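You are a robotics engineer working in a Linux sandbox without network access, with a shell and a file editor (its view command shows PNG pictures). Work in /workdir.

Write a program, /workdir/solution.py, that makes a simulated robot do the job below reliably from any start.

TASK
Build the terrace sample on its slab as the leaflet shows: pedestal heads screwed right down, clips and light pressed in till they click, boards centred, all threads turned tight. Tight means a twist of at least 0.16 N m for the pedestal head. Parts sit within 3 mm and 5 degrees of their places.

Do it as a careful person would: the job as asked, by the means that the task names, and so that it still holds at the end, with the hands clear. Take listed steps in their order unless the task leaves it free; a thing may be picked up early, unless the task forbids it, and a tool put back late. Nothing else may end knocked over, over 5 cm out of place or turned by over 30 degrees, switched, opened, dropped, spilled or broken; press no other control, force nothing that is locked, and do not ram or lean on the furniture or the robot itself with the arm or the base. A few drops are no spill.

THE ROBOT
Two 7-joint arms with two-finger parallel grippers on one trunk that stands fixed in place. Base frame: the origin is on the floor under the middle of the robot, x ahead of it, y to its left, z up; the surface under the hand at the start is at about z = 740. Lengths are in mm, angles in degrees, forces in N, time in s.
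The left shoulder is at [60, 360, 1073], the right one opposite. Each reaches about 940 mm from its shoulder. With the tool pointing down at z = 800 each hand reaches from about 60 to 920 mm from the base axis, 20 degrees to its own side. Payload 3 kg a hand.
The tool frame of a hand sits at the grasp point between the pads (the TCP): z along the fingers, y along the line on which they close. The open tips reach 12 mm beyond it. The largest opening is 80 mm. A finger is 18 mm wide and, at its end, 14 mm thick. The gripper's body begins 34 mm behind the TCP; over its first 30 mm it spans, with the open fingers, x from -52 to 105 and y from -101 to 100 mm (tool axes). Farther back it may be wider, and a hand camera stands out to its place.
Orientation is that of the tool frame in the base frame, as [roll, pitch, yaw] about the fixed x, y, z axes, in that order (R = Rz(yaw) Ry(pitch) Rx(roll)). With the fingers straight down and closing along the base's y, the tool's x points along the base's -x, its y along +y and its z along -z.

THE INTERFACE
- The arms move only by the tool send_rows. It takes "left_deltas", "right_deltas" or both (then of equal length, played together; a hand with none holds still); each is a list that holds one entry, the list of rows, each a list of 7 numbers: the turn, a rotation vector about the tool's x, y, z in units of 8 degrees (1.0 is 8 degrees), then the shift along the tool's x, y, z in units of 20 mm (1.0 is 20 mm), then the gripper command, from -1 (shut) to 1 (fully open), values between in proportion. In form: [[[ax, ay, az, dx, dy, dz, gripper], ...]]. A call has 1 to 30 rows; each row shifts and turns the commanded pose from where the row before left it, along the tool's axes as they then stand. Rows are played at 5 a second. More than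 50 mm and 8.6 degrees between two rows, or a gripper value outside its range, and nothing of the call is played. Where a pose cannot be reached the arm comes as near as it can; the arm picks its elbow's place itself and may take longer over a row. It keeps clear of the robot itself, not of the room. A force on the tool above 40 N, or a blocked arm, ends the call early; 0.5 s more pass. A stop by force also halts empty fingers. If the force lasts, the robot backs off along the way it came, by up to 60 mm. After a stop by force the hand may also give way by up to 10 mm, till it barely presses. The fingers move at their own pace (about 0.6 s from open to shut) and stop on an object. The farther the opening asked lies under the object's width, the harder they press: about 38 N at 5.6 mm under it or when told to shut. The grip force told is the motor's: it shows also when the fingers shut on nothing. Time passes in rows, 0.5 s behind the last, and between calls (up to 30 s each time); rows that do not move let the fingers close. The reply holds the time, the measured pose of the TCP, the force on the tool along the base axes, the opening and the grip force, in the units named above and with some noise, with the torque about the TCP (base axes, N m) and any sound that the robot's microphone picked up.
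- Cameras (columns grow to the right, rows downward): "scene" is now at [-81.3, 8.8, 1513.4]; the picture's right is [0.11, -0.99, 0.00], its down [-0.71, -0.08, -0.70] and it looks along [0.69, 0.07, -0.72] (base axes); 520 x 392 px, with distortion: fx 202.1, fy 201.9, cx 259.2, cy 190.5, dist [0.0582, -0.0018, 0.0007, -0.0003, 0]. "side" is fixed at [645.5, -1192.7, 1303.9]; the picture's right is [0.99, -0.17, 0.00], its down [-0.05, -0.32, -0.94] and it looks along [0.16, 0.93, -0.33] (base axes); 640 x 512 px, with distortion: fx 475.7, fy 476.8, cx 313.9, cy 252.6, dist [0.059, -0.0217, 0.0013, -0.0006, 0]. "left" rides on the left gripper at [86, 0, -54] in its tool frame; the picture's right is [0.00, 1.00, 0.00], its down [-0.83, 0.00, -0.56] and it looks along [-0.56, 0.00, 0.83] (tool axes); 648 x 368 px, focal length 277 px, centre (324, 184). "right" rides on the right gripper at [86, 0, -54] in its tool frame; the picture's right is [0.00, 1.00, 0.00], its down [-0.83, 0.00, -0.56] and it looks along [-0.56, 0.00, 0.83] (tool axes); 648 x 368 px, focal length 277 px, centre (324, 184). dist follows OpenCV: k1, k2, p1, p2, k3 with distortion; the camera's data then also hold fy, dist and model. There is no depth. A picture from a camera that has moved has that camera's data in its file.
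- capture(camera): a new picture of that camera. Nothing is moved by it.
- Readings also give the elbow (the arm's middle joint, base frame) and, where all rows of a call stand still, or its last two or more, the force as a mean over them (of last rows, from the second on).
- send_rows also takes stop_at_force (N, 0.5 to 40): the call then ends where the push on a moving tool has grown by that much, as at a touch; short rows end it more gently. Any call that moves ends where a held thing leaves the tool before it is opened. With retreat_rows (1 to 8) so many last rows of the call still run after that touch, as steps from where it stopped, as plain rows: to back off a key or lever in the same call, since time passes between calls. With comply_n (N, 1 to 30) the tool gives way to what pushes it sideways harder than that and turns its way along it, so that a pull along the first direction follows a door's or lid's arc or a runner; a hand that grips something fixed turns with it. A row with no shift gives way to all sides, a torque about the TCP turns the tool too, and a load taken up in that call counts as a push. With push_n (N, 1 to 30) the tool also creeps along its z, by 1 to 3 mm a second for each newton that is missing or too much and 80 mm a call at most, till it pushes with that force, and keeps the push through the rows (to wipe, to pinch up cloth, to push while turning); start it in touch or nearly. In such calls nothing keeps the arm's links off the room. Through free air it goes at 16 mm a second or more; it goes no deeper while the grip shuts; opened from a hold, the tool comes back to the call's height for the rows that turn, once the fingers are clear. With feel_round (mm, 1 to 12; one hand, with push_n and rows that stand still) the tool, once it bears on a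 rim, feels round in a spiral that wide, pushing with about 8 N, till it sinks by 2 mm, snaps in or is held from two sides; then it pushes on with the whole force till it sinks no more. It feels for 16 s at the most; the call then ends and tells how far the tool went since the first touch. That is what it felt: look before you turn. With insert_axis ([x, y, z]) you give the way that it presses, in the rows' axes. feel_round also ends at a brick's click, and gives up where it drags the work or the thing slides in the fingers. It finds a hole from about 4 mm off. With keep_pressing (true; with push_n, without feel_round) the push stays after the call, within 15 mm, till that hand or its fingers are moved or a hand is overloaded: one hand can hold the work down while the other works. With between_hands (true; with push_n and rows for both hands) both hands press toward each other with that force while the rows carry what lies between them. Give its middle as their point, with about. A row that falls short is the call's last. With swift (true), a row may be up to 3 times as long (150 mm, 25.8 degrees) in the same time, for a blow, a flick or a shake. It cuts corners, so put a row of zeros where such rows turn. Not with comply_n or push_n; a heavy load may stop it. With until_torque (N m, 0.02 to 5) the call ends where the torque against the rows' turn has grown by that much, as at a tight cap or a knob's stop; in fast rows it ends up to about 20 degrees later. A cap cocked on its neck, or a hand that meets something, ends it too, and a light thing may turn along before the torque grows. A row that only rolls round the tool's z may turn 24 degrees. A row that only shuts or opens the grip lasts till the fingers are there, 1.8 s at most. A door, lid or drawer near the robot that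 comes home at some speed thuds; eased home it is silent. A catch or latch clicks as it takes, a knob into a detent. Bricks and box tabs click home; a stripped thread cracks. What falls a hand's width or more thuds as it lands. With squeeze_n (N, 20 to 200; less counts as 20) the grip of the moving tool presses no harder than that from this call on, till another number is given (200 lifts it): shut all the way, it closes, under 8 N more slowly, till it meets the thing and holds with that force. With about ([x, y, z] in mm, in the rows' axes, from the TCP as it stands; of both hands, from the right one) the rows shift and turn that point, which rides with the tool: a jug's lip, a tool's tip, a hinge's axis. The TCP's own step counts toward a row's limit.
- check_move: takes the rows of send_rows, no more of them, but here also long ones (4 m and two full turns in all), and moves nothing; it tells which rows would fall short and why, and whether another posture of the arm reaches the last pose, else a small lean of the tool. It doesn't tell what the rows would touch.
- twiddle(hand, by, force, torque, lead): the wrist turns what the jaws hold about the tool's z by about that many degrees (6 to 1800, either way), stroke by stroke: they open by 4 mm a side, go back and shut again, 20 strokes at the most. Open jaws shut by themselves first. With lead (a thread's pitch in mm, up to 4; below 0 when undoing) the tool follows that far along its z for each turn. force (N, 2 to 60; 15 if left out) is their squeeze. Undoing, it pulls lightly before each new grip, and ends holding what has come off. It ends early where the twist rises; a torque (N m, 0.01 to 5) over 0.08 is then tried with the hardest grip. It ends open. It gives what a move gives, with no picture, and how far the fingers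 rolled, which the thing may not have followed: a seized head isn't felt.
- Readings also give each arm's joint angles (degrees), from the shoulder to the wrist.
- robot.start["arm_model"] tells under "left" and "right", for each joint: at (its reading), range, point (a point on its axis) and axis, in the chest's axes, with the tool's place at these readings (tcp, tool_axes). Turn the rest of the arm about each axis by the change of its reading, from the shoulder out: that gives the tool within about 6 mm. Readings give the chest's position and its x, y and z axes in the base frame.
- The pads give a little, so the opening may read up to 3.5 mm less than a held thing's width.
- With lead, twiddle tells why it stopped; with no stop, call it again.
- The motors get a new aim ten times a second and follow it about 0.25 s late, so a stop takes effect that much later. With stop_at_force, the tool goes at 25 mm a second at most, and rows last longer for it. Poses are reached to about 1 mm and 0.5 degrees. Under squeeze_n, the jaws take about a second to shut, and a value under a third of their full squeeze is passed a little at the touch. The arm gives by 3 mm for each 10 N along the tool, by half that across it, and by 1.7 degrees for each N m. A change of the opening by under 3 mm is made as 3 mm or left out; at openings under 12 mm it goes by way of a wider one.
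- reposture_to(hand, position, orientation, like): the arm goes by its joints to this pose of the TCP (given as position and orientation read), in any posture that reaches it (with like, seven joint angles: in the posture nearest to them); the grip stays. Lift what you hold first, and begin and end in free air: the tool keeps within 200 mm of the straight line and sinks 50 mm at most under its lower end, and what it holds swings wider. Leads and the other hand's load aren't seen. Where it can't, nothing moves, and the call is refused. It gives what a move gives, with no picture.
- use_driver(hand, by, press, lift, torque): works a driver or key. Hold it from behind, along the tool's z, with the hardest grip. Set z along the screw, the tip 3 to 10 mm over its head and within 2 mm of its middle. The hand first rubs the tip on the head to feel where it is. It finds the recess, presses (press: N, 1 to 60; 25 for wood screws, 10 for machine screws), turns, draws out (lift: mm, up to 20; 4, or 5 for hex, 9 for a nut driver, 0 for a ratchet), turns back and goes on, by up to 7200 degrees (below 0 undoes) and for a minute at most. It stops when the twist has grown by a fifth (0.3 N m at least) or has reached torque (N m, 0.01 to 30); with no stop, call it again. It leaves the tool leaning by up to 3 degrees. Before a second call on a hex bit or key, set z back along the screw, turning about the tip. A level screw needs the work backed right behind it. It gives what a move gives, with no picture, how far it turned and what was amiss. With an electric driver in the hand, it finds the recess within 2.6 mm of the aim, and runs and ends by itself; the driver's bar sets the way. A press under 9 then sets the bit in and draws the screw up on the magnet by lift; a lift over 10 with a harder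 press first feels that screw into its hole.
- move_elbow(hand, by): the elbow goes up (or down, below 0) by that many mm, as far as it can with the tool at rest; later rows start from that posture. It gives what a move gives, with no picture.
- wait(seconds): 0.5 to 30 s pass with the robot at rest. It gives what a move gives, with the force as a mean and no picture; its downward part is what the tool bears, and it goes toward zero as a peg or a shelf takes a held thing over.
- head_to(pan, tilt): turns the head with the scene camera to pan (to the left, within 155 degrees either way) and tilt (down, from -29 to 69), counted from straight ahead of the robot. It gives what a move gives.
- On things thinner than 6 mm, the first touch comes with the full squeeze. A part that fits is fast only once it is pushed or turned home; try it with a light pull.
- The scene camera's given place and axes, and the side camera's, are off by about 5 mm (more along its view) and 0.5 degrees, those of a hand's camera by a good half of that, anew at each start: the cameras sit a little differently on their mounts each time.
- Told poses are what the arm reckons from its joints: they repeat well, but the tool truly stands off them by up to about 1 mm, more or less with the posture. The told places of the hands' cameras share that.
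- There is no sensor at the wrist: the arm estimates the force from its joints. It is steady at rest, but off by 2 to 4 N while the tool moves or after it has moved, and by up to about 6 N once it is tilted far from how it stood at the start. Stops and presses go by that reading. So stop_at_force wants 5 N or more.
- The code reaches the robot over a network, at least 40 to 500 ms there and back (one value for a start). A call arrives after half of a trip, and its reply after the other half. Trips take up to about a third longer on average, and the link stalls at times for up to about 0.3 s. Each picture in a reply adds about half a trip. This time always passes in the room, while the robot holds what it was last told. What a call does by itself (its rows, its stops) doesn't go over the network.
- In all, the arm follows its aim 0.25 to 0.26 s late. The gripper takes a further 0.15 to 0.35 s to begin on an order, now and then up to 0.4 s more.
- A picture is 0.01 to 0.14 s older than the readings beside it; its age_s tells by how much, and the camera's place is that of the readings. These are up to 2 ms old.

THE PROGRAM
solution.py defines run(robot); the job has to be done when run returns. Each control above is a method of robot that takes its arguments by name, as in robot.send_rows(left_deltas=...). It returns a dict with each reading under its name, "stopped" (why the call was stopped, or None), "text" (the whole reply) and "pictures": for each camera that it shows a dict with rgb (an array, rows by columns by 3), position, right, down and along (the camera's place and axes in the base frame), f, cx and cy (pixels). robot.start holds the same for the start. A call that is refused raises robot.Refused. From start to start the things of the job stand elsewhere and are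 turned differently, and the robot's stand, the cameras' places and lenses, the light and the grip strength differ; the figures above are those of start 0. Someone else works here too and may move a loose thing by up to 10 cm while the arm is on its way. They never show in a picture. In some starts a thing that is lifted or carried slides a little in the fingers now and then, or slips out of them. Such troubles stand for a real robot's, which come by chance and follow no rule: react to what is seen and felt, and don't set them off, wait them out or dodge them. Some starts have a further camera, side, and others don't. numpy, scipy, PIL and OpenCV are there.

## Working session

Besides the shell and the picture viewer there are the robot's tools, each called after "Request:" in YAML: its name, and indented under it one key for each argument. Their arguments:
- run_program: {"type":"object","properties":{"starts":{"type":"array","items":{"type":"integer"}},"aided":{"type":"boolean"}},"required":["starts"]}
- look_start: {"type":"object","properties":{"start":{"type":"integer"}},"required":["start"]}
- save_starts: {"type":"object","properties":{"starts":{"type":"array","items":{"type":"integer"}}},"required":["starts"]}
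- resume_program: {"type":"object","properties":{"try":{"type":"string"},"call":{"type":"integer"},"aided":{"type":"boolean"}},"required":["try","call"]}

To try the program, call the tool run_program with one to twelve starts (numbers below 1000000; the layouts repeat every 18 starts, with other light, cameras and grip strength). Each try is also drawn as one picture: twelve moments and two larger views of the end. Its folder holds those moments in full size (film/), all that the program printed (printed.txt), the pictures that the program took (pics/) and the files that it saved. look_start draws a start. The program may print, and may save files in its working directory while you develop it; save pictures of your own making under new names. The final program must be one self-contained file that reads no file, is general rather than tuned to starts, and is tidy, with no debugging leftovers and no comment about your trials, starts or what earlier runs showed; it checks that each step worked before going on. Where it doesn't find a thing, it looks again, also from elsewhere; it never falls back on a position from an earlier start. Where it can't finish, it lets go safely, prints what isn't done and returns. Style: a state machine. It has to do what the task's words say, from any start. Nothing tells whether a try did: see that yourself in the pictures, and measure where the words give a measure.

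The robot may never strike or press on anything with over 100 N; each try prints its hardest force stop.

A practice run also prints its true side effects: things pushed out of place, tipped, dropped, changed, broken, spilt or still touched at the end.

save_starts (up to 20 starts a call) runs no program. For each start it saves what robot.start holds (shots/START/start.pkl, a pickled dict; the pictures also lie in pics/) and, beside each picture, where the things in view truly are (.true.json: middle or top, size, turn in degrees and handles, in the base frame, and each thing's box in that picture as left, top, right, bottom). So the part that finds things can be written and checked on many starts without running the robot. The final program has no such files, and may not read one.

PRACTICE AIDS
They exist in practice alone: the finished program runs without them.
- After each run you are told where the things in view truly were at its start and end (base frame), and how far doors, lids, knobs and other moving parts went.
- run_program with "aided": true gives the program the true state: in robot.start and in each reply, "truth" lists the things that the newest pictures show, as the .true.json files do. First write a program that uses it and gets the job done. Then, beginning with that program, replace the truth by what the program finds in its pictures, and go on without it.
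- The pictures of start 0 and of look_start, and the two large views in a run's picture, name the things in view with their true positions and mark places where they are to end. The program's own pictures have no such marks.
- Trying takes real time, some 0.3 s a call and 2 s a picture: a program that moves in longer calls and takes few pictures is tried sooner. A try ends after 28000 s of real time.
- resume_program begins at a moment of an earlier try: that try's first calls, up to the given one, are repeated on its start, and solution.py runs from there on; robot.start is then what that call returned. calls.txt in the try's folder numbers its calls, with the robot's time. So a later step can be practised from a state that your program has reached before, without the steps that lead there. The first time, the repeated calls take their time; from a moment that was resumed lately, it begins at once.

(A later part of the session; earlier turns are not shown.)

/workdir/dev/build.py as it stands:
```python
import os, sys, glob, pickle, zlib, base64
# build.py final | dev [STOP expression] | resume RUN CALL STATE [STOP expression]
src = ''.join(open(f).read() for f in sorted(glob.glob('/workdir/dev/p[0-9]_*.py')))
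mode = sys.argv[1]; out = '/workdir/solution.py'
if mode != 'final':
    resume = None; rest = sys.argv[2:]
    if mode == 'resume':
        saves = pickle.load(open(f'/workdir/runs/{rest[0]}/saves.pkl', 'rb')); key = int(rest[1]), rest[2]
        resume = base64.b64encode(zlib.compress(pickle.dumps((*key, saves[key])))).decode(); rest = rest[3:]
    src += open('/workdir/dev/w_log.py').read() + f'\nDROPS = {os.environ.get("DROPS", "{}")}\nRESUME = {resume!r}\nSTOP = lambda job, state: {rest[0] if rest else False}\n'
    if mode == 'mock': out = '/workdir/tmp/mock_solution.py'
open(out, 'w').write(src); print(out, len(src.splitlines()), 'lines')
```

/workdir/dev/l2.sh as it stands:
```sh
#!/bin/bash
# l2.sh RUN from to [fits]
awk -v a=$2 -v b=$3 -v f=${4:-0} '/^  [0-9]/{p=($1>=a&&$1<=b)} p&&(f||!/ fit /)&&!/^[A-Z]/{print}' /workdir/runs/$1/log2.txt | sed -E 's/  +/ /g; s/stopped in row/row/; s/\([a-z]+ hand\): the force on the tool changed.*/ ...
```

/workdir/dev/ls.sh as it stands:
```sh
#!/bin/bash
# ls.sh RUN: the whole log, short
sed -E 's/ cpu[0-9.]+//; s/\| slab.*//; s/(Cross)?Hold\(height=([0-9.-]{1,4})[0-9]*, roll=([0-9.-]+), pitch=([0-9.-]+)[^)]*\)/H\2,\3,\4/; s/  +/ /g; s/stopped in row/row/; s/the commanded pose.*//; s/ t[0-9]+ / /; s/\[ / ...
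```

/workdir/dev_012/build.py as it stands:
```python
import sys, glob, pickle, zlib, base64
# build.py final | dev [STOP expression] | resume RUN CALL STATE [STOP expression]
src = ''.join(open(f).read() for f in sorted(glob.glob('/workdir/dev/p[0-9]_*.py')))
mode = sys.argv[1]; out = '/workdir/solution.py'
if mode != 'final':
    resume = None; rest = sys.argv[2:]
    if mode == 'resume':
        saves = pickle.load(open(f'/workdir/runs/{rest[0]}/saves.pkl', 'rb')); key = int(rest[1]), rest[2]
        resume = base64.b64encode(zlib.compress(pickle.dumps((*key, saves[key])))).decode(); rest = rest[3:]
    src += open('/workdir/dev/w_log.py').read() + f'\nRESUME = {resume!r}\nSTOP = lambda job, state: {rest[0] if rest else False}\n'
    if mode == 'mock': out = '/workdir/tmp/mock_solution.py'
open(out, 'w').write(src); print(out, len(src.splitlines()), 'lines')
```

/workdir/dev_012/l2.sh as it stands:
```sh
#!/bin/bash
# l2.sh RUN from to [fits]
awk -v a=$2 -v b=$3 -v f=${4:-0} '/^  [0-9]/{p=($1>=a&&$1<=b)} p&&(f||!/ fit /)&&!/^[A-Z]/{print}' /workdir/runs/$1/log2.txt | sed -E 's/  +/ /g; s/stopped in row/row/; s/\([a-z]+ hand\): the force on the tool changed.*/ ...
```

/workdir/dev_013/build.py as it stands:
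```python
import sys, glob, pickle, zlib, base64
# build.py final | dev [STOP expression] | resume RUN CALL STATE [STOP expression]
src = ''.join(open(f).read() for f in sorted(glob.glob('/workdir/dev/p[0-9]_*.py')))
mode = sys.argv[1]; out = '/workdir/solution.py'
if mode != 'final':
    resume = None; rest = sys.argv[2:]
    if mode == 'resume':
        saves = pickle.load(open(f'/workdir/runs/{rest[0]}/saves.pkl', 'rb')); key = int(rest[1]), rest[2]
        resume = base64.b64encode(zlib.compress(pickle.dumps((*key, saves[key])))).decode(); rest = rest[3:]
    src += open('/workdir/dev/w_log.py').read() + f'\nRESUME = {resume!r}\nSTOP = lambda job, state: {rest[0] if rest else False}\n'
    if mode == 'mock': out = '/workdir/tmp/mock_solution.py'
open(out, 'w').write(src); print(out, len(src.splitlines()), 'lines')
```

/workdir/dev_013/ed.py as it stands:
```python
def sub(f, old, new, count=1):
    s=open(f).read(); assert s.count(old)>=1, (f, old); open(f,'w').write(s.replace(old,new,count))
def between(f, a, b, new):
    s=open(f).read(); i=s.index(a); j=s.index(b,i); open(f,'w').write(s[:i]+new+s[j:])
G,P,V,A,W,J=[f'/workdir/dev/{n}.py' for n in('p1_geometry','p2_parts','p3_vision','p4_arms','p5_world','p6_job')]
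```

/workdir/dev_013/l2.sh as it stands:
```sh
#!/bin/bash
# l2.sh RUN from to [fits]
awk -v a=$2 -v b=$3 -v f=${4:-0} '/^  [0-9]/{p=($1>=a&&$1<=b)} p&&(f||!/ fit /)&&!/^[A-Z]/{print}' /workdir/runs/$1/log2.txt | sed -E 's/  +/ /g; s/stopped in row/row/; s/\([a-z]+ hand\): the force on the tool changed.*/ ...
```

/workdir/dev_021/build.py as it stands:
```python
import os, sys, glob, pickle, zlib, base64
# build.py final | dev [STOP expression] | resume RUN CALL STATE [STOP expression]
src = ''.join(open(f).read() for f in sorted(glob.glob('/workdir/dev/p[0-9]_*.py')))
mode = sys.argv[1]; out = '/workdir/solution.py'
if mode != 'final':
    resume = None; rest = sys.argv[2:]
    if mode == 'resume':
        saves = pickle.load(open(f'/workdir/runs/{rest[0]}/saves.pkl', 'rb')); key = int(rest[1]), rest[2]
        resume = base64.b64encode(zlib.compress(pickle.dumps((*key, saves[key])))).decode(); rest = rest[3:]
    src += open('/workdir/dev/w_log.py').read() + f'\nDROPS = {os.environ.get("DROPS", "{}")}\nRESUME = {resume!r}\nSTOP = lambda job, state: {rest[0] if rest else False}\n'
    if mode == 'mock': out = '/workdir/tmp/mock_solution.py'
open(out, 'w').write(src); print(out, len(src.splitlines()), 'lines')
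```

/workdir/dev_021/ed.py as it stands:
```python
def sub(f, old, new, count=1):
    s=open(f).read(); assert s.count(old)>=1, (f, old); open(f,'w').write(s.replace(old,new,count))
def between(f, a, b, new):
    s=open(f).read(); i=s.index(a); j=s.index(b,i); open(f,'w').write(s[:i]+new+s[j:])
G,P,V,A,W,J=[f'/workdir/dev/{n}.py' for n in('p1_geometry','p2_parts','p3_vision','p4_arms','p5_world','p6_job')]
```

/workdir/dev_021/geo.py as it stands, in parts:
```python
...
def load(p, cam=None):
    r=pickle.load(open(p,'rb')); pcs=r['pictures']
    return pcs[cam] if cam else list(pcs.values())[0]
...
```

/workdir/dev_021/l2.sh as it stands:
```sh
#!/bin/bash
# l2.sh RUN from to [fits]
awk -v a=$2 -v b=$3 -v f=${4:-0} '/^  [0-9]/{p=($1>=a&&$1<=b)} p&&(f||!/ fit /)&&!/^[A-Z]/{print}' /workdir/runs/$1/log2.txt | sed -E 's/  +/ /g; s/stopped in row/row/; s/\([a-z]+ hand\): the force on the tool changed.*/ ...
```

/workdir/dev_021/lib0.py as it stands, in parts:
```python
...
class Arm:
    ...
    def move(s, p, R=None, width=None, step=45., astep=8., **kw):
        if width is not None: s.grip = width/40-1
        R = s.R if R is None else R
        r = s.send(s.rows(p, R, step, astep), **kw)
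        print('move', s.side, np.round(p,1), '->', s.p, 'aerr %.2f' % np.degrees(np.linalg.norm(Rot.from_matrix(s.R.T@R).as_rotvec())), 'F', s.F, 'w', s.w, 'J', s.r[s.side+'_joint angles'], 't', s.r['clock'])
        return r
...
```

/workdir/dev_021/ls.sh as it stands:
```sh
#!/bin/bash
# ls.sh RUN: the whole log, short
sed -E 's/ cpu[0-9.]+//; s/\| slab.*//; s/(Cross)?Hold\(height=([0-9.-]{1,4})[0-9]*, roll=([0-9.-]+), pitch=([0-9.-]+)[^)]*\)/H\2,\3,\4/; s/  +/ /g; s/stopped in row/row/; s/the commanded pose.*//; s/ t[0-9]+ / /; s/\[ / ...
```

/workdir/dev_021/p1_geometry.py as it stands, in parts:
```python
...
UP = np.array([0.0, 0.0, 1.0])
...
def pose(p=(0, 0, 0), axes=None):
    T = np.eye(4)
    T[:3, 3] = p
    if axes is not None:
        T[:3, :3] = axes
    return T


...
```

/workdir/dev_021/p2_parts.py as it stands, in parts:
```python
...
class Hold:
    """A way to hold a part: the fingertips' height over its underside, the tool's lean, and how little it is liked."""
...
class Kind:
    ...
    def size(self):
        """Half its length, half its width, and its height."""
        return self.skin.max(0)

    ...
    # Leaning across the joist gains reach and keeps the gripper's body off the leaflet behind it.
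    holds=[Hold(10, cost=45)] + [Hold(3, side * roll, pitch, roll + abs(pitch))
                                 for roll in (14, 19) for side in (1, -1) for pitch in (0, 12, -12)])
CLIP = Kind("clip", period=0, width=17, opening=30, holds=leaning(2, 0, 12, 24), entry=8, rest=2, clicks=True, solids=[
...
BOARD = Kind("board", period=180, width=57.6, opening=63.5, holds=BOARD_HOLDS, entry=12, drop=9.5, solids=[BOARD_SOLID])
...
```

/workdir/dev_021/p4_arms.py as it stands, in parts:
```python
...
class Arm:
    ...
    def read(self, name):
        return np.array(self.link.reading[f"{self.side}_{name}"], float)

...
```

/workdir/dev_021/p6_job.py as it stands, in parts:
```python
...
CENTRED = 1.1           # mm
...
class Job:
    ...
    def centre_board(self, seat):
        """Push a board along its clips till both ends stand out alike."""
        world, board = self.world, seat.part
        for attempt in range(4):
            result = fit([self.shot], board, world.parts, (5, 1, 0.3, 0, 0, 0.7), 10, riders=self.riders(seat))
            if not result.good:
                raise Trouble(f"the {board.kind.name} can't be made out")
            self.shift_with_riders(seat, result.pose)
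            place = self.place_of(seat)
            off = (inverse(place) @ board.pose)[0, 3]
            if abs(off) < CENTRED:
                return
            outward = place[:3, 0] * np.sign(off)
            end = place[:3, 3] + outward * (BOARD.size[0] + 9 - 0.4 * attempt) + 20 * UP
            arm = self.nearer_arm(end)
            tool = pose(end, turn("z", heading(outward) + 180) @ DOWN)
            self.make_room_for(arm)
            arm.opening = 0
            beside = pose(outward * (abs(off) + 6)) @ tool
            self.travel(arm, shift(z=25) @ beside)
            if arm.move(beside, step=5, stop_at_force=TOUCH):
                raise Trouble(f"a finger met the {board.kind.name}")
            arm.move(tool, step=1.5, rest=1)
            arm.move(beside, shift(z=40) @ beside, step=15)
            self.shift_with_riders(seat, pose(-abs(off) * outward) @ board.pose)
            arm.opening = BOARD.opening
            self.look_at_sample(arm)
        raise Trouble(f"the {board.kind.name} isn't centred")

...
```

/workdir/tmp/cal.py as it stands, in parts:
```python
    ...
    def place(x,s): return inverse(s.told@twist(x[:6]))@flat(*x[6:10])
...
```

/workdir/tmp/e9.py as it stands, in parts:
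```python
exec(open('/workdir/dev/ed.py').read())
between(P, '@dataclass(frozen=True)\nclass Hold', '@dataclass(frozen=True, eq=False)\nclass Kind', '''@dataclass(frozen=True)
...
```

```bash
cd /workdir && dev/l2.sh 022_start112 300 309 1 | cut -c1-200; echo; dev/l2.sh 022_start112 319 324; echo; dev/l2.sh 022_start112 337 344; echo;  dev/l2.sh 022_start108 272 277; echo; dev/ls.sh 022_start108 | sed -n '/\[299\]/,/\[335\]/p' | head
```

```text
 300 SIGHT t577.9 r n15 [857.7, -289.9, 906.0] [-161.1, -0.1, -81.0] F[-1.9, 1.6, 1.9] Tz-0.3 w45.5 
 fit joist at [ 900.6 -222.2 740.8] moved [-0.1 -0.1 -0. ] [0. 0. 0.1] 284/288=0.99 L0.94
 fit joist at [ 899.6 -215.3 740.8] moved [ 6.6 -0.1 -0. ] [0. 0. 0.1] 281/286=0.98 L0.92
 fit joist at [ 901.7 -229.2 740.8] moved [-7. -0.1 -0. ] [0. 0. 0.1] 285/287=0.99 L0.98
 fit joist at [ 898.5 -208.4 740.8] moved [ 5.3 -0.1 -0. ] [0. 0. 0.1] 228/278=0.82 L0.39
 fit joist at [ 902.8 -236.1 740.8] moved [-5.5 -0.1 0. ] [0. 0. 0.1] 228/297=0.77 L0.29
 302 GRASP t580.3 r n7 [889.3, -223.8, 791.8] [-161.2, -0.2, -81.0] F[0.1, 0.0, -0.3] Tz-0.02 w45.5 
 303 GRASP t582.0 r n5 [897.3, -222.8, 768.3] [-161.2, -0.1, -81.0] F[-2.1, 0.6, 0.8] Tz0.07 w45.5 
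 304 GRASP t583.8 r n1 [899.5, -222.4, 772.8] [-160.9, -0.1, -81.0] F[-1.0, 1.1, 0.4] Tz0.04 w0.0 ['row 1 (right hand): the force on the tool passed its limit at 40 N (th
 306 RECOVER t586.8 r n4 [883.4, -225.4, 821.0] [-160.9, -0.1, -81.0] F[-0.9, 1.3, 0.2] Tz-0.13 w0.0 
 307 SIGHT t588.8 r n7 [858.0, -290.1, 905.2] [-161.0, -0.1, -81.1] F[-1.5, 1.0, -0.7] Tz-0.15 w46.2 
 fit joist at [ 900.5 -222.3 740.8] moved [ 0.6 1.7 -0. ] [0. 0. 3.] 119/290=0.41 L0.12
 fit joist at [ 899.4 -215.4 740.8] moved [ 2.4 1.6 -0. ] [0. 0. 2.9] 114/284=0.40 L0.04
 fit joist at [ 901.6 -229.2 740.8] moved [-0.8 2.2 -0. ] [0. 0. 2.9] 115/296=0.39 L0.02
 fit joist at [ 898.4 -208.5 740.8] moved [ 2.6 1.3 -0. ] [0. 0. 2.9] 107/278=0.38 L0.02
 fit joist at [ 902.7 -236.1 740.8] moved [0.1 2.6 0. ] [0. 0. 2.8] 112/303=0.37 L0.07
 fit joist at [ 930. -222. 740.8] moved [-4.6 -0. -0. ] [ 0. 0. -0.1] 274/285=0.96 L0.86
 fit joist at [ 928.5 -215.2 740.8] moved [ 2.1 -0. -0. ] [ 0. 0. -0.1] 278/285=0.98 L0.91
 fit joist at [ 931.5 -228.8 740.8] moved [-3.6 -0.1 0. ] [ 0. 0. -0.1] 226/294=0.77 L0.36
 fit joist at [ 927.1 -208.3 740.8] moved [ 0.5 -0.1 -0. ] [ 0. 0. -0.1] 227/276=0.82 L0.47
 fit joist at [ 932.9 -235.7 740.8] moved [ 2.3 -0.1 -0. ] [ 0. 0. -0.1] 220/308=0.71 L0.24

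 319 SIGHT t619.3 r n16 [861.2, -293.5, 905.2] [-161.0, 0.2, -75.7] F[-1.3, 1.4, -0.1] Tz-0.19 w45.9 
 321 GRASP t621.8 r n7 [886.5, -225.2, 790.7] [-161.0, 0.2, -75.8] F[-0.7, 0.4, 0.8] Tz-0.02 w45.9 
 322 GRASP t623.4 r n5 [894.3, -221.9, 768.0] [-161.0, 0.2, -75.8] F[-0.6, 0.3, 0.8] Tz-0.13 w45.9 
 323 GRASP t625.4 r n1 [896.0, -222.1, 774.2] [-160.6, 0.0, -75.8] F[-1.2, 0.9, 7.9] Tz-0.07 w0.0 

 338 SIGHT t668.0 r n16 [852.6, -294.9, 905.0] [-161.3, 0.0, -73.2] F[-1.1, 1.6, 0.0] Tz0.03 w46.2 
 340 GRASP t670.5 r n7 [875.5, -226.0, 790.7] [-161.3, -0.1, -73.2] F[-1.2, 1.6, 1.0] Tz-0.02 w46.2 
 341 GRASP t672.1 r n5 [883.1, -222.5, 767.6] [-161.3, -0.1, -73.2] F[-1.3, 1.2, 1.6] Tz0.11 w46.2 
 342 GRASP t673.9 r n1 [883.1, -222.6, 768.9] [-161.2, 0.0, -73.2] F[-1.0, 2.2, 3.6] Tz0.04 w37.0 
 343 GRASP t675.3 r n4 [882.7, -223.2, 787.4] [-161.3, 0.0, -73.2] F[-1.1, 1.2, -2.3] Tz-0.16 w36.6 
 344 CARRY t680.5 r n23 [675.7, -72.3, 909.7] [-161.0, -0.3, -177.8] F[-1.1, 0.5, -0.3] Tz0.19 w36.6 

 272 SIGHT t494.1 r n18 [827.4, -209.1, 907.1] [161.1, 0.0, 105.4] F[-0.4, -1.0, 0.9] Tz0.05 w46.5 
 274 GRASP t496.4 r n7 [883.8, -255.8, 792.0] [161.0, 0.1, 104.9] F[-0.7, 0.0, 0.8] Tz0.02 w46.5 
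 275 GRASP t498.0 r n5 [890.6, -252.9, 769.1] [161.0, 0.1, 104.9] F[0.0, -0.1, 0.7] Tz0.17 w46.5 
 276 GRASP t499.4 r n1 [891.2, -252.8, 774.6] [160.7, 0.0, 105.0] F[-3.0, -1.5, 8.1] Tz0.11 w0.0 

[299] CHOOSE>DRAG
[299] DRAG>CHOOSE 
[307] CHOOSE>SIGHT seat9 right joist [896.5 -249.8 740.1] H3,-19,0 turn 180 cost 28 
[307] SIGHT>GRASP joist [897.2 -249.7 740.1] err [0.2 0.3 0.1] dyaw 0.1 tilt 0.0/0
[320] CHECK>CHOOSE joist [682.1 -20.3 810.7] err [0.1 -0.3 -0.2] dyaw -0.0 tilt 0.0/0 
[322] CHOOSE>SIGHT seat10 left clip [610.3 -141.2 752.1] H2,0,0 turn 300 cost 0 
[322] SIGHT>GRASP clip [609.8 -141.5 752. ] err [46.8 8.5 0. ] tilt 0.0/0
[331] LOWER>PRESS off [0.6 -0.4 1.5] F[-2.3 -1.1 -1.2]
[342] CHECK>CHOOSE clip [761.6 132.1 834.8] err [198.6 282.1 82.8] tilt 0.0/0 
[344] CHOOSE>SIGHT seat11 left clip [562.6 -150.1 752.1] H2,0,0 turn 300 cost 0 
```

```bash
cd /workdir && cat > tmp/jg.py <<'E'
import re,glob
rows=[]
for d in sorted(glob.glob('runs/0[0-2][0-9]_start*')):
    try: l1=open(d+'/log.txt').read().splitlines(); l2=open(d+'/log2.txt').read().splitlines()
    except: continue
    by={int(l.split()[0]):l for l in l2 if re.match(r'  \d+ ',l)}
    j=False
    for i,l in enumerate(l1):
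        if 'CHOOSE>' in l: j=' joist ' in l
        m=re.match(r'\[(\d+)\] t\d+ GRASP>(\w+).* w([\d.]+)',l)
        if m and j:
            n=int(m[1]); c=[by[k] for k in range(n+1,n+7) if k in by and ' GRASP ' in by[k]]
            k=[x for x in range(len(c)) if ' n1 ' in c[x] and x>0]
            if not k: continue
            a,b=c[k[0]-1],c[k[0]]
            g=lambda s:[eval(x) for x in re.findall(r'\[[-\d., ]+\]',s)[:3]]
            A,B=g(a),g(b)
            rows.append((round(180-abs(A[1][0])),A[0][2],round(A[1][1]),B[0][2],B[2][2],m[3],d[5:],A[0][0]))
for r in sorted(rows): 
    if r[0]>12: print(r)
E
python3 tmp/jg.py
```

```text
(14, 761.8, 0, 764.1, 0.9, '36.3', '012_start5', 854.3)
(14, 762.0, 0, 766.1, 5.1, '36.2', '013_start17', 857.7)
(14, 762.6, 0, 764.9, 3.8, '36.5', '013_start12', 836.3)
(14, 762.7, 0, 766.7, 4.4, '36.0', '022_start115', 862.2)
(14, 763.1, 0, 766.0, 2.3, '36.5', '019_start9', 874.1)
(14, 763.2, 0, 767.3, 4.8, '36.4', '022_start115', 860.0)
(14, 763.3, 0, 767.7, 5.3, '36.3', '013_start16', 860.7)
(14, 763.4, 0, 765.9, 2.3, '36.5', '013_start9', 873.7)
(14, 763.6, 0, 763.8, 0.4, '37.4', '013_start14', 836.5)
(14, 763.6, 0, 765.1, 4.3, '37.0', '011_start13', 876.0)
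(14, 763.6, 0, 766.7, 5.0, '36.3', '022_start112', 855.3)
(14, 763.6, 0, 767.3, 4.4, '36.0', '013_start10', 862.3)
(14, 763.7, 0, 765.6, 3.5, '36.7', '011_start2', 853.2)
(14, 763.9, 0, 764.2, -2.1, '37.6', '012_start14', 836.1)
(14, 763.9, 0, 765.0, 4.0, '36.7', '022_start114', 848.8)
(14, 763.9, 0, 765.9, 3.8, '36.5', '019_start9', 841.5)
(14, 763.9, 0, 767.5, 3.3, '36.3', '022_start110', 852.5)
(14, 763.9, 0, 767.7, 3.3, '36.4', '012_start7', 859.4)
(14, 764.1, 0, 766.9, 2.1, '36.5', '013_start9', 842.7)
(14, 764.3, 12, 766.0, 0.3, '36.9', '012_start5', 905.5)
(14, 764.5, 0, 765.1, 1.6, '36.9', '022_start111', 866.3)
(14, 764.5, 0, 766.9, 4.6, '36.7', '013_start11', 852.7)
(14, 764.6, 0, 766.2, 2.5, '37.1', '011_start3', 866.1)
(14, 764.6, 0, 767.2, 4.6, '36.5', '013_start17', 859.6)
(14, 764.6, 0, 768.4, 4.2, '36.1', '012_start4', 854.1)
(14, 764.7, 0, 764.7, -0.5, '37.2', '011_start13', 876.4)
(14, 764.7, 0, 767.8, 3.0, '36.4', '022_start109', 852.4)
(14, 764.7, 0, 768.3, 4.5, '36.3', '013_start16', 848.0)
(14, 764.8, 0, 765.6, 1.7, '36.7', '013_start11', 850.3)
(14, 764.8, 0, 766.1, 1.4, '36.7', '011_start3', 878.8)
(14, 764.8, 0, 768.0, 2.1, '36.5', '022_start108', 850.5)
(14, 765.2, 0, 768.0, 4.0, '36.5', '022_start110', 852.9)
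(14, 765.3, 0, 766.2, 1.2, '37.3', '022_start113', 851.8)
(14, 765.6, 0, 768.1, 3.0, '36.4', '012_start7', 862.6)
(14, 765.7, 0, 766.9, 1.6, '36.3', '013_start15', 863.2)
(14, 766.3, 0, 767.6, 0.5, '36.7', '012_start8', 858.8)
(14, 766.9, 0, 767.6, -0.2, '36.6', '013_start15', 880.9)
(19, 765.4, 0, 768.0, 0.4, '36.8', '019_start9', 859.2)
(19, 766.7, 0, 768.2, 0.9, '37.4', '013_start12', 895.8)
(19, 766.9, 0, 769.6, 3.0, '36.7', '022_start109', 893.1)
(19, 767.1, 0, 769.2, 3.1, '36.7', '012_start8', 890.3)
(19, 767.3, 0, 771.4, 4.0, '36.5', '012_start4', 897.5)
(19, 767.4, 0, 768.2, 2.8, '37.4', '011_start1', 893.3)
(19, 767.4, 0, 770.3, 5.8, '36.7', '022_start108', 895.2)
(19, 767.5, 0, 767.8, 3.3, '37.4', '022_start111', 890.4)
(19, 767.6, 0, 768.9, 3.6, '36.6', '022_start112', 883.1)
(19, 767.7, 0, 768.8, -1.1, '37.4', '011_start3', 890.6)
(19, 767.7, 0, 771.2, 5.3, '36.6', '013_start10', 902.4)
(19, 767.8, 0, 767.9, -1.7, '38.0', '012_start14', 885.4)
(19, 768.0, 0, 769.2, 1.3, '37.1', '022_start114', 888.3)
(19, 768.0, 0, 774.2, 7.9, '0.0', '022_start112', 894.3)
(19, 768.3, 0, 772.8, 0.4, '0.0', '022_start112', 897.3)
(19, 768.5, 0, 768.3, 0.6, '37.8', '013_start14', 885.3)
(19, 769.1, 0, 774.6, 8.1, '0.0', '022_start108', 890.6)
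(19, 769.3, 11, 769.2, 1.6, '37.4', '022_start113', 909.2)
```

```bash
cd /workdir && grep -E "^\[(20[0-9]|21[0-9])\]" runs/022_start113/log.txt | cut -c1-220; dev/l2.sh 022_start113 200 216; echo; dev/l2.sh 022_start114 493 521
```

```text
[200] t406 CARRY>LOWER cpu0.1 pad [762.8 138.2 874.8] err [-0.1  0.3 -0.2] tilt 0.4/0 inhand [ 3.1 -0.3 14.9] [ 0.3 20.3  0.4] | slab [675.8  55.7 739.6] err [ 0.8 -0.3  0.1] dyaw 0.1 tilt 0.0/0
[202] t417 LOWER>RECOVER cpu0.0 off [-0.9  1.5 41.1] F[ 0.4 -0.9 -1.4]
[208] t421 RECOVER>CARRY cpu0.0
[210] t422 CARRY>LOWER cpu0.2 pad [764.2 135.6 873.7] err [ 1.2 -0.4 -0.3] tilt 0.2/0 inhand [ 2.7 -0.4 15.4] [ 0.3 20.2  0.4] | slab [676.1  55.6 739.6] err [ 1.1 -0.4  0.1] dyaw 0.2 tilt 0.0/0
[212] t428 LOWER>RELEASE cpu0.0 off [ 0.8  0.3 -0.3] F[-2.3 -2.4  0.9]
[217] t432 CHECK>CHOOSE cpu0.2 pad [763.6 135.7 803.5] err [-0.4 -0.3  0.5] tilt 0.0/0 | slab [675.7  55.6 739.7] err [ 0.7 -0.4  0.2] dyaw 0.1 tilt 0.0/0
[219] t432 CHOOSE>SIGHT cpu0.2 seat5 right pad [ 686.8 -286.9  740.4] Hold(height=1.5, roll=0, pitch=0, cost=0, depth=5.0) turn 30 cost 0 
[219] t437 SIGHT>GRASP cpu0.5 pad [ 688.1 -286.7  740.4] err [-0.9 -0.7  0.4] tilt 0.0/0
 200 GRASP t401.0 r n4 [590.6, -388.9, 774.6] [179.7, 20.1, -164.8] F[0.0, -1.3, -1.7] Tz0.09 w39.3 
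 201 CARRY t405.5 r n19 [761.2, 136.8, 889.9] [179.5, 20.0, -134.4] F[0.0, -2.8, 0.4] Tz0.1 w39.3 
 203 LOWER t407.1 r n3 [760.5, 136.3, 881.8] [179.8, 20.3, -149.0] F[-1.4, -2.1, -1.3] Tz0.18 w39.3 
 204 LOWER t408.4 r n3 [760.8, 136.0, 854.6] [179.7, 20.3, -149.0] F[0.4, -2.2, -1.5] Tz0.18 w39.3 
 205 LOWER t410.4 r n13 [761.4, 135.3, 842.5] [179.7, 20.2, -149.0] F[-0.8, -1.8, 0.0] Tz0.07 w39.3 ['row 7 TOUCH
 206 LOWER t413.3 r n11 [761.4, 135.2, 841.9] [179.7, 20.3, -149.4] F[-2.6, -2.7, -0.4] Tz0.08 w39.3 
 207 LOWER t415.3 r n11 [761.7, 135.1, 829.6] [179.6, 20.2, -149.5] F[-0.4, -2.0, -1.1] Tz0.19 w39.3 ['row 7 TOUCH
 208 LOWER t417.2 r n6 [760.7, 136.5, 859.6] [179.6, 20.2, -149.5] F[0.4, -0.9, -1.4] Tz0.15 w39.3 
 210 RECOVER t420.7 r n6 [760.4, 135.7, 890.0] [179.6, 20.2, -149.5] F[0.5, -0.3, -0.4] Tz-0.02 w39.3 
 211 CARRY t422.0 r n3 [761.6, 134.4, 889.0] [179.6, 20.3, -149.5] F[0.4, -1.3, 0.8] Tz0.05 w39.3 
 213 LOWER t423.6 r n3 [762.4, 133.1, 881.8] [179.8, 20.7, -134.3] F[0.3, -1.8, -0.2] Tz0.16 w39.3 
 214 LOWER t424.9 r n3 [761.7, 133.3, 853.3] [179.9, 20.2, -134.3] F[-1.0, -3.2, 0.3] Tz0.2 w39.3 
 215 LOWER t428.2 r n13 [762.5, 134.3, 818.4] [179.8, 20.2, -134.3] F[-2.3, -2.4, 0.9] Tz0.08 w39.3 
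 216 RELEASE t429.3 r n1 [762.1, 134.2, 815.8] [179.8, 20.2, -134.3] F[0.6, -1.5, -1.3] Tz0.12 w54.3 

 494 LOWER t816.2 r n5 [686.7, 60.1, 914.4] [179.8, 0.6, -152.4] F[-1.3, -0.7, -0.6] Tz0.15 w30.4 
 495 LOWER t817.4 r n3 [686.3, 60.2, 887.6] [179.8, 0.6, -152.4] F[-0.3, -0.3, -1.5] Tz-0.03 w30.4 
 496 LOWER t819.8 r n8 [685.8, 61.0, 869.7] [179.8, 0.6, -152.4] F[-0.6, 0.3, 0.0] Tz0.1 w30.4 ['row 8 TOUCH
 497 PRESS t820.5 r n1 [685.4, 61.0, 869.6] [179.8, 0.7, -152.4] F[-0.1, -0.2, 2.3] Tz0.08 w30.4 
 498 PRESS t821.3 r n1 [685.6, 60.9, 869.5] [179.8, 0.8, -152.4] F[-0.1, 0.6, 6.3] Tz0.08 w30.4 
 499 PRESS t822.0 r n1 [685.7, 60.9, 869.4] [179.8, 0.9, -152.3] F[-1.1, 0.1, 9.6] Tz0.07 w30.4 
 500 PRESS t822.8 r n1 [685.7, 61.0, 869.3] [179.8, 1.1, -152.4] F[-0.6, -0.3, 14.0] Tz0.07 w30.4 
 501 PRESS t823.6 r n1 [685.9, 61.1, 869.2] [179.7, 1.2, -152.4] F[-1.7, -1.3, 17.1] Tz0.07 w30.4 
 502 PRESS t824.3 r n1 [685.8, 60.9, 868.5] [179.7, 1.4, -152.3] F[0.2, 0.8, 19.8] Tz0.08 w30.4 
 503 PRESS t825.1 r n1 [685.8, 60.9, 868.4] [179.9, 1.4, -152.4] F[-0.6, 0.3, 23.2] Tz0.05 w30.4 
 504 PRESS t825.9 r n1 [685.8, 60.9, 868.3] [180.0, 1.4, -152.4] F[-2.9, -1.2, 28.5] Tz0.04 w30.4 
 505 PRESS t826.6 r n1 [685.7, 60.9, 868.3] [180.0, 1.6, -152.4] F[-1.1, -1.0, 30.9] Tz0.04 w30.4 
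 506 PRESS t827.4 r n1 [685.7, 60.9, 868.3] [180.0, 1.6, -152.4] F[-3.1, -2.3, 35.8] Tz0.05 w30.4 
 507 PRESS t828.8 r n4 [687.1, 60.2, 868.7] [179.9, 1.5, -152.4] F[-2.4, 1.0, 2.4] Tz0.02 w30.4 
 508 RELEASE t829.8 r n1 [686.9, 60.1, 868.4] [-180.0, 1.4, -152.4] F[-2.2, 0.2, 1.6] Tz0.0 w44.4 
 509 RELEASE t830.7 r n2 [686.7, 59.7, 902.7] [179.9, 1.5, -152.4] F[-0.6, 0.4, -1.3] Tz0.06 w44.5 
 510 CHECK t831.9 r n3 [686.7, 59.9, 935.5] [-180.0, -0.1, -146.2] F[-0.6, 1.3, -1.3] Tz0.05 w44.5 
 512 PUSH t834.1 r n4 [687.8, 58.8, 915.9] [179.8, 0.0, -120.3] F[-1.6, -1.1, -0.7] Tz0.03 w0.0 
 513 PUSH t835.1 r n2 [687.1, 59.3, 895.6] [179.8, 0.0, -120.3] F[0.1, -0.2, -0.4] Tz0.01 w0.0 
 514 PUSH t837.3 r n8 [686.9, 60.1, 880.4] [179.8, 0.0, -120.3] F[-0.3, -0.5, 0.4] Tz0.04 w0.0 ['row 8 TOUCH
 515 PUSH t838.2 r n1 [686.8, 59.8, 880.3] [179.9, 0.1, -120.3] F[-1.7, -1.0, 5.3] Tz0.01 w0.0 
 516 PUSH t839.0 r n1 [686.8, 59.8, 880.3] [179.9, 0.3, -120.3] F[0.0, 0.1, 7.4] Tz0.03 w0.0 
 517 PUSH t839.8 r n1 [686.8, 59.7, 880.3] [-180.0, 0.3, -120.3] F[-0.6, -0.3, 10.3] Tz0.02 w0.0 
 518 PUSH t840.5 r n1 [686.8, 59.7, 880.2] [180.0, 0.4, -120.3] F[0.0, -0.7, 14.6] Tz0.03 w0.0 
 519 PUSH t841.3 r n1 [686.8, 59.9, 880.1] [-179.9, 0.5, -120.3] F[-0.7, -1.1, 17.5] Tz0.02 w0.0 
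 520 PUSH t842.0 r n1 [686.7, 59.8, 879.2] [-179.9, 0.4, -120.3] F[-1.8, -2.2, 21.3] Tz0.01 w0.0 ['heard: snap']
 521 PUSH t843.0 r n2 [688.6, 58.6, 879.4] [180.0, 0.2, -120.3] F[-0.2, -0.2, 0.0] Tz0.01 w0.0 
```

```bash
cd /workdir && cat > tmp/e10.py <<'E'
exec(open('/workdir/dev/ed.py').read())
sub(P, """    holds=[Hold(10, cost=45)] + [Hold(3, side * roll, pitch, roll + abs(pitch))
                                 for roll in (14, 19) for side in (1, -1) for pitch in (0, 12, -12)])""",
"""    holds=[Hold(10, cost=45)] + [Hold(height, side * roll, pitch, roll + abs(pitch))
                                 for roll, height in ((14, 2.2), (18, 1.2)) for side in (1, -1) for pitch in (0, 12, -12)])""")
sub(J, """            if abs(off) < CENTRED:
                return
            outward = place[:3, 0] * np.sign(off)
            end = place[:3, 3] + outward * (BOARD.size[0] + 9 - 0.4 * attempt) + 20 * UP""",
"""            if abs(off) < CENTRED + 0.2 * attempt:
                return
            outward = place[:3, 0] * np.sign(off)
            end = place[:3, 3] + outward * (BOARD.size[0] + 9) + 20 * UP""")
sub(J, """            arm.move(tool, step=1.5, rest=1)
""", """            arm.move(pose(2 * outward) @ tool, step=1.5, rest=1)
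            arm.move(pose(outward * (outward @ (tool - arm.pose)[:3, 3])) @ arm.aim, step=1, rest=1)
""")
E
python3 tmp/e10.py && DROPS="{10:[0.6],13:[0.9]}" python3 dev/build.py resume 013_start9 301 CHOOSE "state is State.CHOOSE and job.seats[13].part is not None"
```

```text
/workdir/solution.py 1883 lines
```

Request:
resume_program:
  try: "013_start9"
  call: 301
  aided: true

```text
start 9: the program ran to its end; ended at 813 s after 153 calls; force stops 0; side effects: none; picture: runs/023_start9/film.png
truly, at the start (base frame, mm): pedestal slab middle [716.0, 63.0, 766.0], turned -98.0 degrees; joist pad middle [698.0, -282.0, 744.0], turned -91.0 degrees; joist pad middle [642.0, -376.0, 744.0], turned -79.0 degrees; joist pad middle [768.0, -291.0, 744.0], turned -100.0 degrees; joist pad middle [725.0, -383.0, 744.0], turned -104.0 degrees; aluminium joist middle [842.0, 392.0, 752.0], turned 2.0 degrees; aluminium joist middle [876.0, -261.0, 752.0], turned 10.0 degrees; reeded teak board middle [568.0, 372.0, 750.0], turned -92.0 degrees; drilled teak board middle [766.0, 364.0, 750.0], turned -90.0 degrees; reeded teak board middle [660.0, 359.0, 750.0], turned -95.0 degrees; pedestal head middle [715.0, -144.0, 766.0], turned -90.0 degrees; pedestal head middle [693.0, -217.0, 766.0], turned -95.0 degrees; pedestal head middle [794.0, -133.0, 766.0], turned -87.0 degrees; pedestal head middle [769.0, -219.0, 766.0], turned -85.0 degrees; board clip middle [566.0, -148.0, 754.0], turned -86.0 degrees; board clip middle [569.0, -196.0, 754.0], turned -86.0 degrees
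truly, at the end (base frame, mm): pedestal slab middle [695.0, 63.0, 766.0], turned -99.0 degrees; joist pad middle [770.0, -29.0, 807.0], turned -69.0 degrees; joist pad middle [620.0, 155.0, 807.0], turned -27.0 degrees; joist pad middle [794.0, 129.0, 807.0], turned -52.0 degrees; aluminium joist middle [684.0, -15.0, 823.0], turned 82.0 degrees; aluminium joist middle [708.0, 142.0, 823.0], turned 81.0 degrees; reeded teak board middle [568.0, 372.0, 750.0], turned -92.0 degrees; drilled teak board middle [766.0, 364.0, 750.0], turned -90.0 degrees; reeded teak board middle [660.0, 359.0, 750.0], turned -95.0 degrees; pedestal head middle [794.0, 129.0, 804.0], turned -69.0 degrees; pedestal head middle [620.0, 156.0, 804.0], turned -48.0 degrees; pedestal head middle [596.0, -3.0, 804.0], turned -77.0 degrees; pedestal head middle [770.0, -29.0, 804.0], turned -50.0 degrees; board clip middle [773.0, 132.0, 837.0], turned -65.0 degrees; board clip middle [708.0, 142.0, 837.0], turned -50.0 degrees; board clip middle [665.0, -345.0, 750.0], turned 52.0 degrees
44 log lines; last: [452] t813 CHECK>CHOOSE cpu0.3 clip [748.4 -25.2 834.1] err [ -24.6 -157.2   -0.9] tilt 0.0/0 | slab [695.3  63.2 738.4] err [ 0.3  0.2 -1.1] dyaw 0.5
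CARRY: the clip left the fingers
CARRY: the clip left the fingers
```

```bash
cd /workdir && dev/ls.sh 023_start9; grep -o "cpu[0-9.]*" runs/023_start9/log.txt | sort -t u -k2 -n | tail -4
```

```text
[301] CHOOSE>SIGHT seat10 left clip [613.1 -146.1 751.7] H2,0,0 turn 300 cost 0 
[301] SIGHT>GRASP clip [613.2 -146. 751.7] err [-0.8 -1. -0.3] tilt 0.0/0
 ! practice drop at [692.1, -7.6, 898.0]
CARRY: the clip left the fingers
[311] FIND_FALLEN>CHOOSE clip [772.7 -99.9 748.1] err [-1.7 1. -0.9] tilt 90.0/90 
[324] CHOOSE>SIGHT seat10 left clip [565.2 -149.3 751.7] H2,0,0 turn 300 cost 0 
[324] SIGHT>GRASP clip [564.9 -148.8 751.7] err [-1.1 -0.8 -0.3] tilt 0.0/0
[333] LOWER>PRESS off [0.4 -0.7 1.3] F[0.5 0.3 1.7]
[345] CHECK>CHOOSE clip [772.5 131.1 834.7] err [-0.5 -0.9 -0.3] tilt 0.0/0 
[347] CHOOSE>SIGHT seat11 left clip [568.1 -196.7 751.7] H2,0,0 turn 285 cost 0 
[347] SIGHT>GRASP clip [568.4 -197.1 751.6] err [-0.6 -1.1 -0.4] tilt 0.0/0
[355] LOWER>PRESS off [0.7 -0.2 1.1] F[0.3 0.4 1.1]
[365] CHECK>CHOOSE clip [707.2 140.8 834.9] err [-0.8 -1.2 -0.1] tilt 0.0/0 
[367] CHOOSE>SIGHT seat12 right clip [619.8 -242. 751.5] H2,0,0 turn 30 cost 0 
[367] SIGHT>GRASP clip [619.5 -241.7 751.5] err [-88.5 -383.7 -83.5] tilt 0.0/0
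[377] LOWER>PRESS off [0.2 0.2 1.3] F[0.9 0.1 0.2]
[389] CHECK>CHOOSE clip [642. 150.8 834.8] err [-66. 8.8 -0.2] tilt 0.0/0 
[391] CHOOSE>SIGHT seat13 right clip [571.4 -245. 751.6] H2,0,0 turn 30 cost 0 
[391] SIGHT>GRASP clip [571.6 -244.6 751.6] err [-136.4 -386.6 -83.4] tilt 0.0/0
 ! practice drop at [748.5, -26.5, 919.6]
CARRY: the clip left the fingers
[400] FIND_FALLEN>CHOOSE clip [664.9 -344.7 751.5] err [-0.1 0.2 -0.6] tilt 178.6/180 
[432] CHOOSE>SIGHT seat13 right clip [616.2 -193.6 751.5] H2,0,0 turn 30 cost 0 
[432] SIGHT>GRASP clip [616.1 -193.7 751.4] err [-91.9 -335.7 -83.6] tilt 0.0/0
[440] LOWER>PRESS off [0. -0.4 1.8] F[2.3 0.7 -0.9]
[452] CHECK>CHOOSE clip [748.4 -25.2 834.1] err [-24.6 -157.2 -0.9] tilt 0.0/0 
cpu0.7
cpu0.7
cpu6.7
cpu17.1
```

```bash
cd /workdir && python3 -c "
import pickle;s=pickle.load(open('runs/023_start9/saves.pkl','rb'));print(list(s)[-3:])"; tail -2 runs/023_start9/calls.txt; DROPS="{19:[0.5]}" python3 dev/build.py resume 023_start9 454 CHOOSE
```

```text
[(450, 'RELEASE'), (452, 'CHECK'), (454, 'CHOOSE')]
453 813.4 s send_rows
454 813.4 s capture
/workdir/solution.py 1883 lines
```

Request:
resume_program:
  try: "023_start9"
  call: 454
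  aided: true

```text
start 9: the program ran to its end; ended at 1151 s after 110 calls; force stops 6, the hardest at 66 N; side effects: none; picture: runs/024_start9/film.png
truly, at the start (base frame, mm): pedestal slab middle [716.0, 63.0, 766.0], turned -98.0 degrees; joist pad middle [698.0, -282.0, 744.0], turned -91.0 degrees; joist pad middle [642.0, -376.0, 744.0], turned -79.0 degrees; joist pad middle [768.0, -291.0, 744.0], turned -100.0 degrees; joist pad middle [725.0, -383.0, 744.0], turned -104.0 degrees; aluminium joist middle [842.0, 392.0, 752.0], turned 2.0 degrees; aluminium joist middle [876.0, -261.0, 752.0], turned 10.0 degrees; reeded teak board middle [568.0, 372.0, 750.0], turned -92.0 degrees; drilled teak board middle [766.0, 364.0, 750.0], turned -90.0 degrees; reeded teak board middle [660.0, 359.0, 750.0], turned -95.0 degrees; pedestal head middle [715.0, -144.0, 766.0], turned -90.0 degrees; pedestal head middle [693.0, -217.0, 766.0], turned -95.0 degrees; pedestal head middle [794.0, -133.0, 766.0], turned -87.0 degrees; pedestal head middle [769.0, -219.0, 766.0], turned -85.0 degrees; board clip middle [566.0, -148.0, 754.0], turned -86.0 degrees; board clip middle [569.0, -196.0, 754.0], turned -86.0 degrees
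truly, at the end (base frame, mm): pedestal slab middle [699.0, 30.0, 766.0], turned -93.0 degrees; joist pad middle [783.0, -54.0, 807.0], turned -63.0 degrees; joist pad middle [616.0, 115.0, 807.0], turned -22.0 degrees; joist pad middle [608.0, -45.0, 807.0], turned -76.0 degrees; joist pad middle [791.0, 105.0, 807.0], turned -46.0 degrees; aluminium joist middle [696.0, -50.0, 823.0], turned 87.0 degrees; aluminium joist middle [705.0, 111.0, 823.0], turned 87.0 degrees; reeded teak board middle [568.0, 372.0, 750.0], turned -92.0 degrees; drilled teak board middle [766.0, 364.0, 750.0], turned -90.0 degrees; reeded teak board middle [660.0, 359.0, 750.0], turned -95.0 degrees; pedestal head middle [792.0, 105.0, 804.0], turned -63.0 degrees; pedestal head middle [616.0, 115.0, 804.0], turned -42.0 degrees; pedestal head middle [607.0, -45.0, 804.0], turned -72.0 degrees; pedestal head middle [783.0, -54.0, 804.0], turned -45.0 degrees; board clip middle [770.0, 107.0, 837.0], turned -59.0 degrees; board clip middle [705.0, 111.0, 837.0], turned -44.0 degrees
52 log lines; last: [562] t1151 PARK>DONE cpu0.0
SIGHT: the fingers have no room at the clip
GRASP: the left arm was stopped: stopped in row 24 (left hand): the force on the tool passed its limit at 49 N (the read
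GRASP: the left arm was stopped: stopped in row 24 (left hand): the force on the tool passed its limit at 42 N (the read
GRASP: the left arm was stopped: stopped in row 24 (left hand): the force on the tool passed its limit at 43 N (the read
GRASP: the left arm was stopped: stopped in row 24 (left hand): the force on the tool passed its limit at 49 N (the read
GRASP: the left arm was stopped: stopped in row 24 (left hand): the forc
```

```bash
cd /workdir && dev/ls.sh 024_start9; grep -o "cpu[0-9.]*" runs/024_start9/log.txt | sort -t u -k2 -n | tail -4
```

```text
[454] CHOOSE>SIGHT seat14 right clip [772.7 -99.9 748.1] H3,30,-110 turn 0 cost 133 RELAY [714.4 -144.1 748.6] 90
SIGHT: the fingers have no room at the clip
[454] SIGHT>RECOVER clip [772.5 -99.7 747.8] err [-2.9 -228.8 -89.2] tilt 89.7/0
[462] CHOOSE>SIGHT seat14 right clip [664.9 -344.7 751.5] H3,0,-140 turn 330 cost 115 RELAY [714.4 -144.1 751.7] 112
[462] SIGHT>GRASP clip [665. -344.9 751.6] err [-43.1 -486.9 -87.5] tilt 179.2/0
[480] CHOOSE>SIGHT seat14 right clip [714.4 -144.1 751.7] H3,-60,110 turn 210 cost 122 RELAY [714.4 -144.1 748.6] 90
[480] SIGHT>GRASP clip [706.5 -142.1 746.7] err [-63.4 -273.9 -87.4] tilt 54.4/0
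[498] CHOOSE>SIGHT seat14 left clip [714.4 -144.1 748.6] H5.5,0,-50 turn 0 cost 62 
[498] SIGHT>GRASP clip [714. -141.7 748.5] err [-61. -273.7 -88.5] tilt 89.7/0
 ! 507 ['row 24 (left hand): the force on the tool passed its limit at 49 N (the readings are from after the']
GRASP: the left arm was stopped: row 24 (left hand): the force on the tool passed its limit at 49 N (the readings are from after the stop); 
[506] GRASP>RECOVER w29.1
[509] CHOOSE>SIGHT seat14 left clip [714. -141.7 748.5] H5.5,0,-50 turn 0 cost 93 
[509] SIGHT>GRASP clip [714.7 -141.7 748.8] err [-61.3 -270.6 -88.2] tilt 90.6/0
 ! 518 ['row 24 (left hand): the force on the tool passed its limit at 42 N (the readings are from after the']
GRASP: the left arm was stopped: row 24 (left hand): the force on the tool passed its limit at 42 N (the readings are from after the stop); 
[517] GRASP>RECOVER w29.1
[520] CHOOSE>SIGHT seat14 left clip [714.7 -141.7 748.8] H5.5,0,-50 turn 0 cost 124 
[520] SIGHT>GRASP clip [714.5 -141.7 748.9] err [-61.5 -269.7 -88.2] tilt 91.0/0
 ! 529 ['row 24 (left hand): the force on the tool passed its limit at 43 N (the readings are from after the']
GRASP: the left arm was stopped: row 24 (left hand): the force on the tool passed its limit at 43 N (the readings are from after the stop); 
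[528] GRASP>RECOVER w26.9
[531] CHOOSE>SIGHT seat14 left clip [714.5 -141.7 748.9] H5.5,0,-50 turn 0 cost 155 
[531] SIGHT>GRASP clip [714.6 -141.6 748.5] err [-61.5 -267.6 -88.6] tilt 90.9/0
 ! 540 ['row 24 (left hand): the force on the tool passed its limit at 49 N (the readings are from after the']
GRASP: the left arm was stopped: row 24 (left hand): the force on the tool passed its limit at 49 N (the readings are from after the stop); 
[539] GRASP>RECOVER w26.2
[542] CHOOSE>SIGHT seat14 left clip [714.6 -141.6 748.5] H5.5,0,-50 turn 0 cost 186 
[542] SIGHT>GRASP clip [714.5 -141.6 748.8] err [-61.5 -265.6 -88.3] tilt 90.6/0
 ! 551 ['row 24 (left hand): the force on the tool passed its limit at 66 N (the readings are from after the']
GRASP: the left arm was stopped: row 24 (left hand): the force on the tool passed its limit at 66 N (the readings are from after the stop); 
[550] GRASP>RECOVER w30.1
[553] CHOOSE>SIGHT seat14 left clip [714.5 -141.6 748.8] H5.5,0,-50 turn 0 cost 214 
[553] SIGHT>GRASP clip [714.6 -141.5 748.7] err [8.6 -258.5 -88.4] tilt 91.0/0
 ! 562 ['row 25 (left hand): the force on the tool passed its limit at 64 N (the readings are from after the']
GRASP: the left arm was stopped: row 25 (left hand): the force on the tool passed its limit at 64 N (the readings are from after the stop); 
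[561] GRASP>GIVE_UP w29.4
Not done: clip, clip, board, board, drilled board, light
[562] GIVE_UP>PARK
[562] PARK>DONE
cpu3.3
cpu3.8
cpu13.0
cpu22.3
```

```bash
cd /workdir; dev/l2.sh 024_start9 503 512 | cut -c1-200; ls runs/024_start9 runs/024_start9/film; grep -E "^\[(498|506)\]" runs/024_start9/log.txt | cut -c1-250
```

```text
 504 SIGHT t964.8 r n19 [708.2, -144.1, 823.7] [-179.8, -0.2, -66.7] F[3.2, 0.8, -0.6] Tz-0.14 w30.1 
 506 SIGHT t971.1 r n17 [447.3, -478.5, 999.9] [-179.9, 0.6, 179.5] F[2.1, 0.9, -1.3] Tz-0.06 w30.1 
 507 GRASP t976.5 l n30 [630.7, 29.0, 834.8] [158.1, -20.9, 50.3] F[-2.2, 3.8, 1.6] Tz0.19 w29.1 ['row 24 (left hand): the force on the tool passed its limit at 49 N (the
 509 RECOVER t979.5 l n4 [605.4, 28.2, 877.8] [157.9, -21.0, 50.5] F[-1.3, 0.9, -0.1] Tz0.05 w29.8 
 510 SIGHT t984.9 l n22 [450.8, 480.5, 999.9] [179.9, 0.2, 179.8] F[-0.4, -1.7, 0.1] Tz0.02 w29.8 
 511 SIGHT t988.5 r n15 [707.5, -140.9, 822.5] [180.0, 0.0, 113.7] F[1.0, 0.3, -0.8] Tz0.15 w30.1 
runs/024_start9:
calls.txt
film
film.png
log.txt
log2.txt
pics
printed.txt
saves.pkl
shots.pkl
solution.py

runs/024_start9/film:
00_549s.png
01_579s.png
02_646s.png
03_680s.png
04_722s.png
05_760s.png
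06_854s.png
07_911s.png
08_960s.png
09_1011s.png
10_1127s.png
11_1151s.png
[498] t945 CHOOSE>SIGHT cpu0.4 seat14 left clip [ 714.4 -144.1  748.6] CrossHold(height=5.5, roll=0, pitch=-50, cost=25.0, depth=1.5) turn 0 cost 62 
[498] t971 SIGHT>GRASP cpu2.6 clip [ 714.  -141.7  748.5] err [ -61.  -273.7  -88.5] tilt 89.7/0
[506] t976 GRASP>RECOVER cpu0.0 w29.1
```

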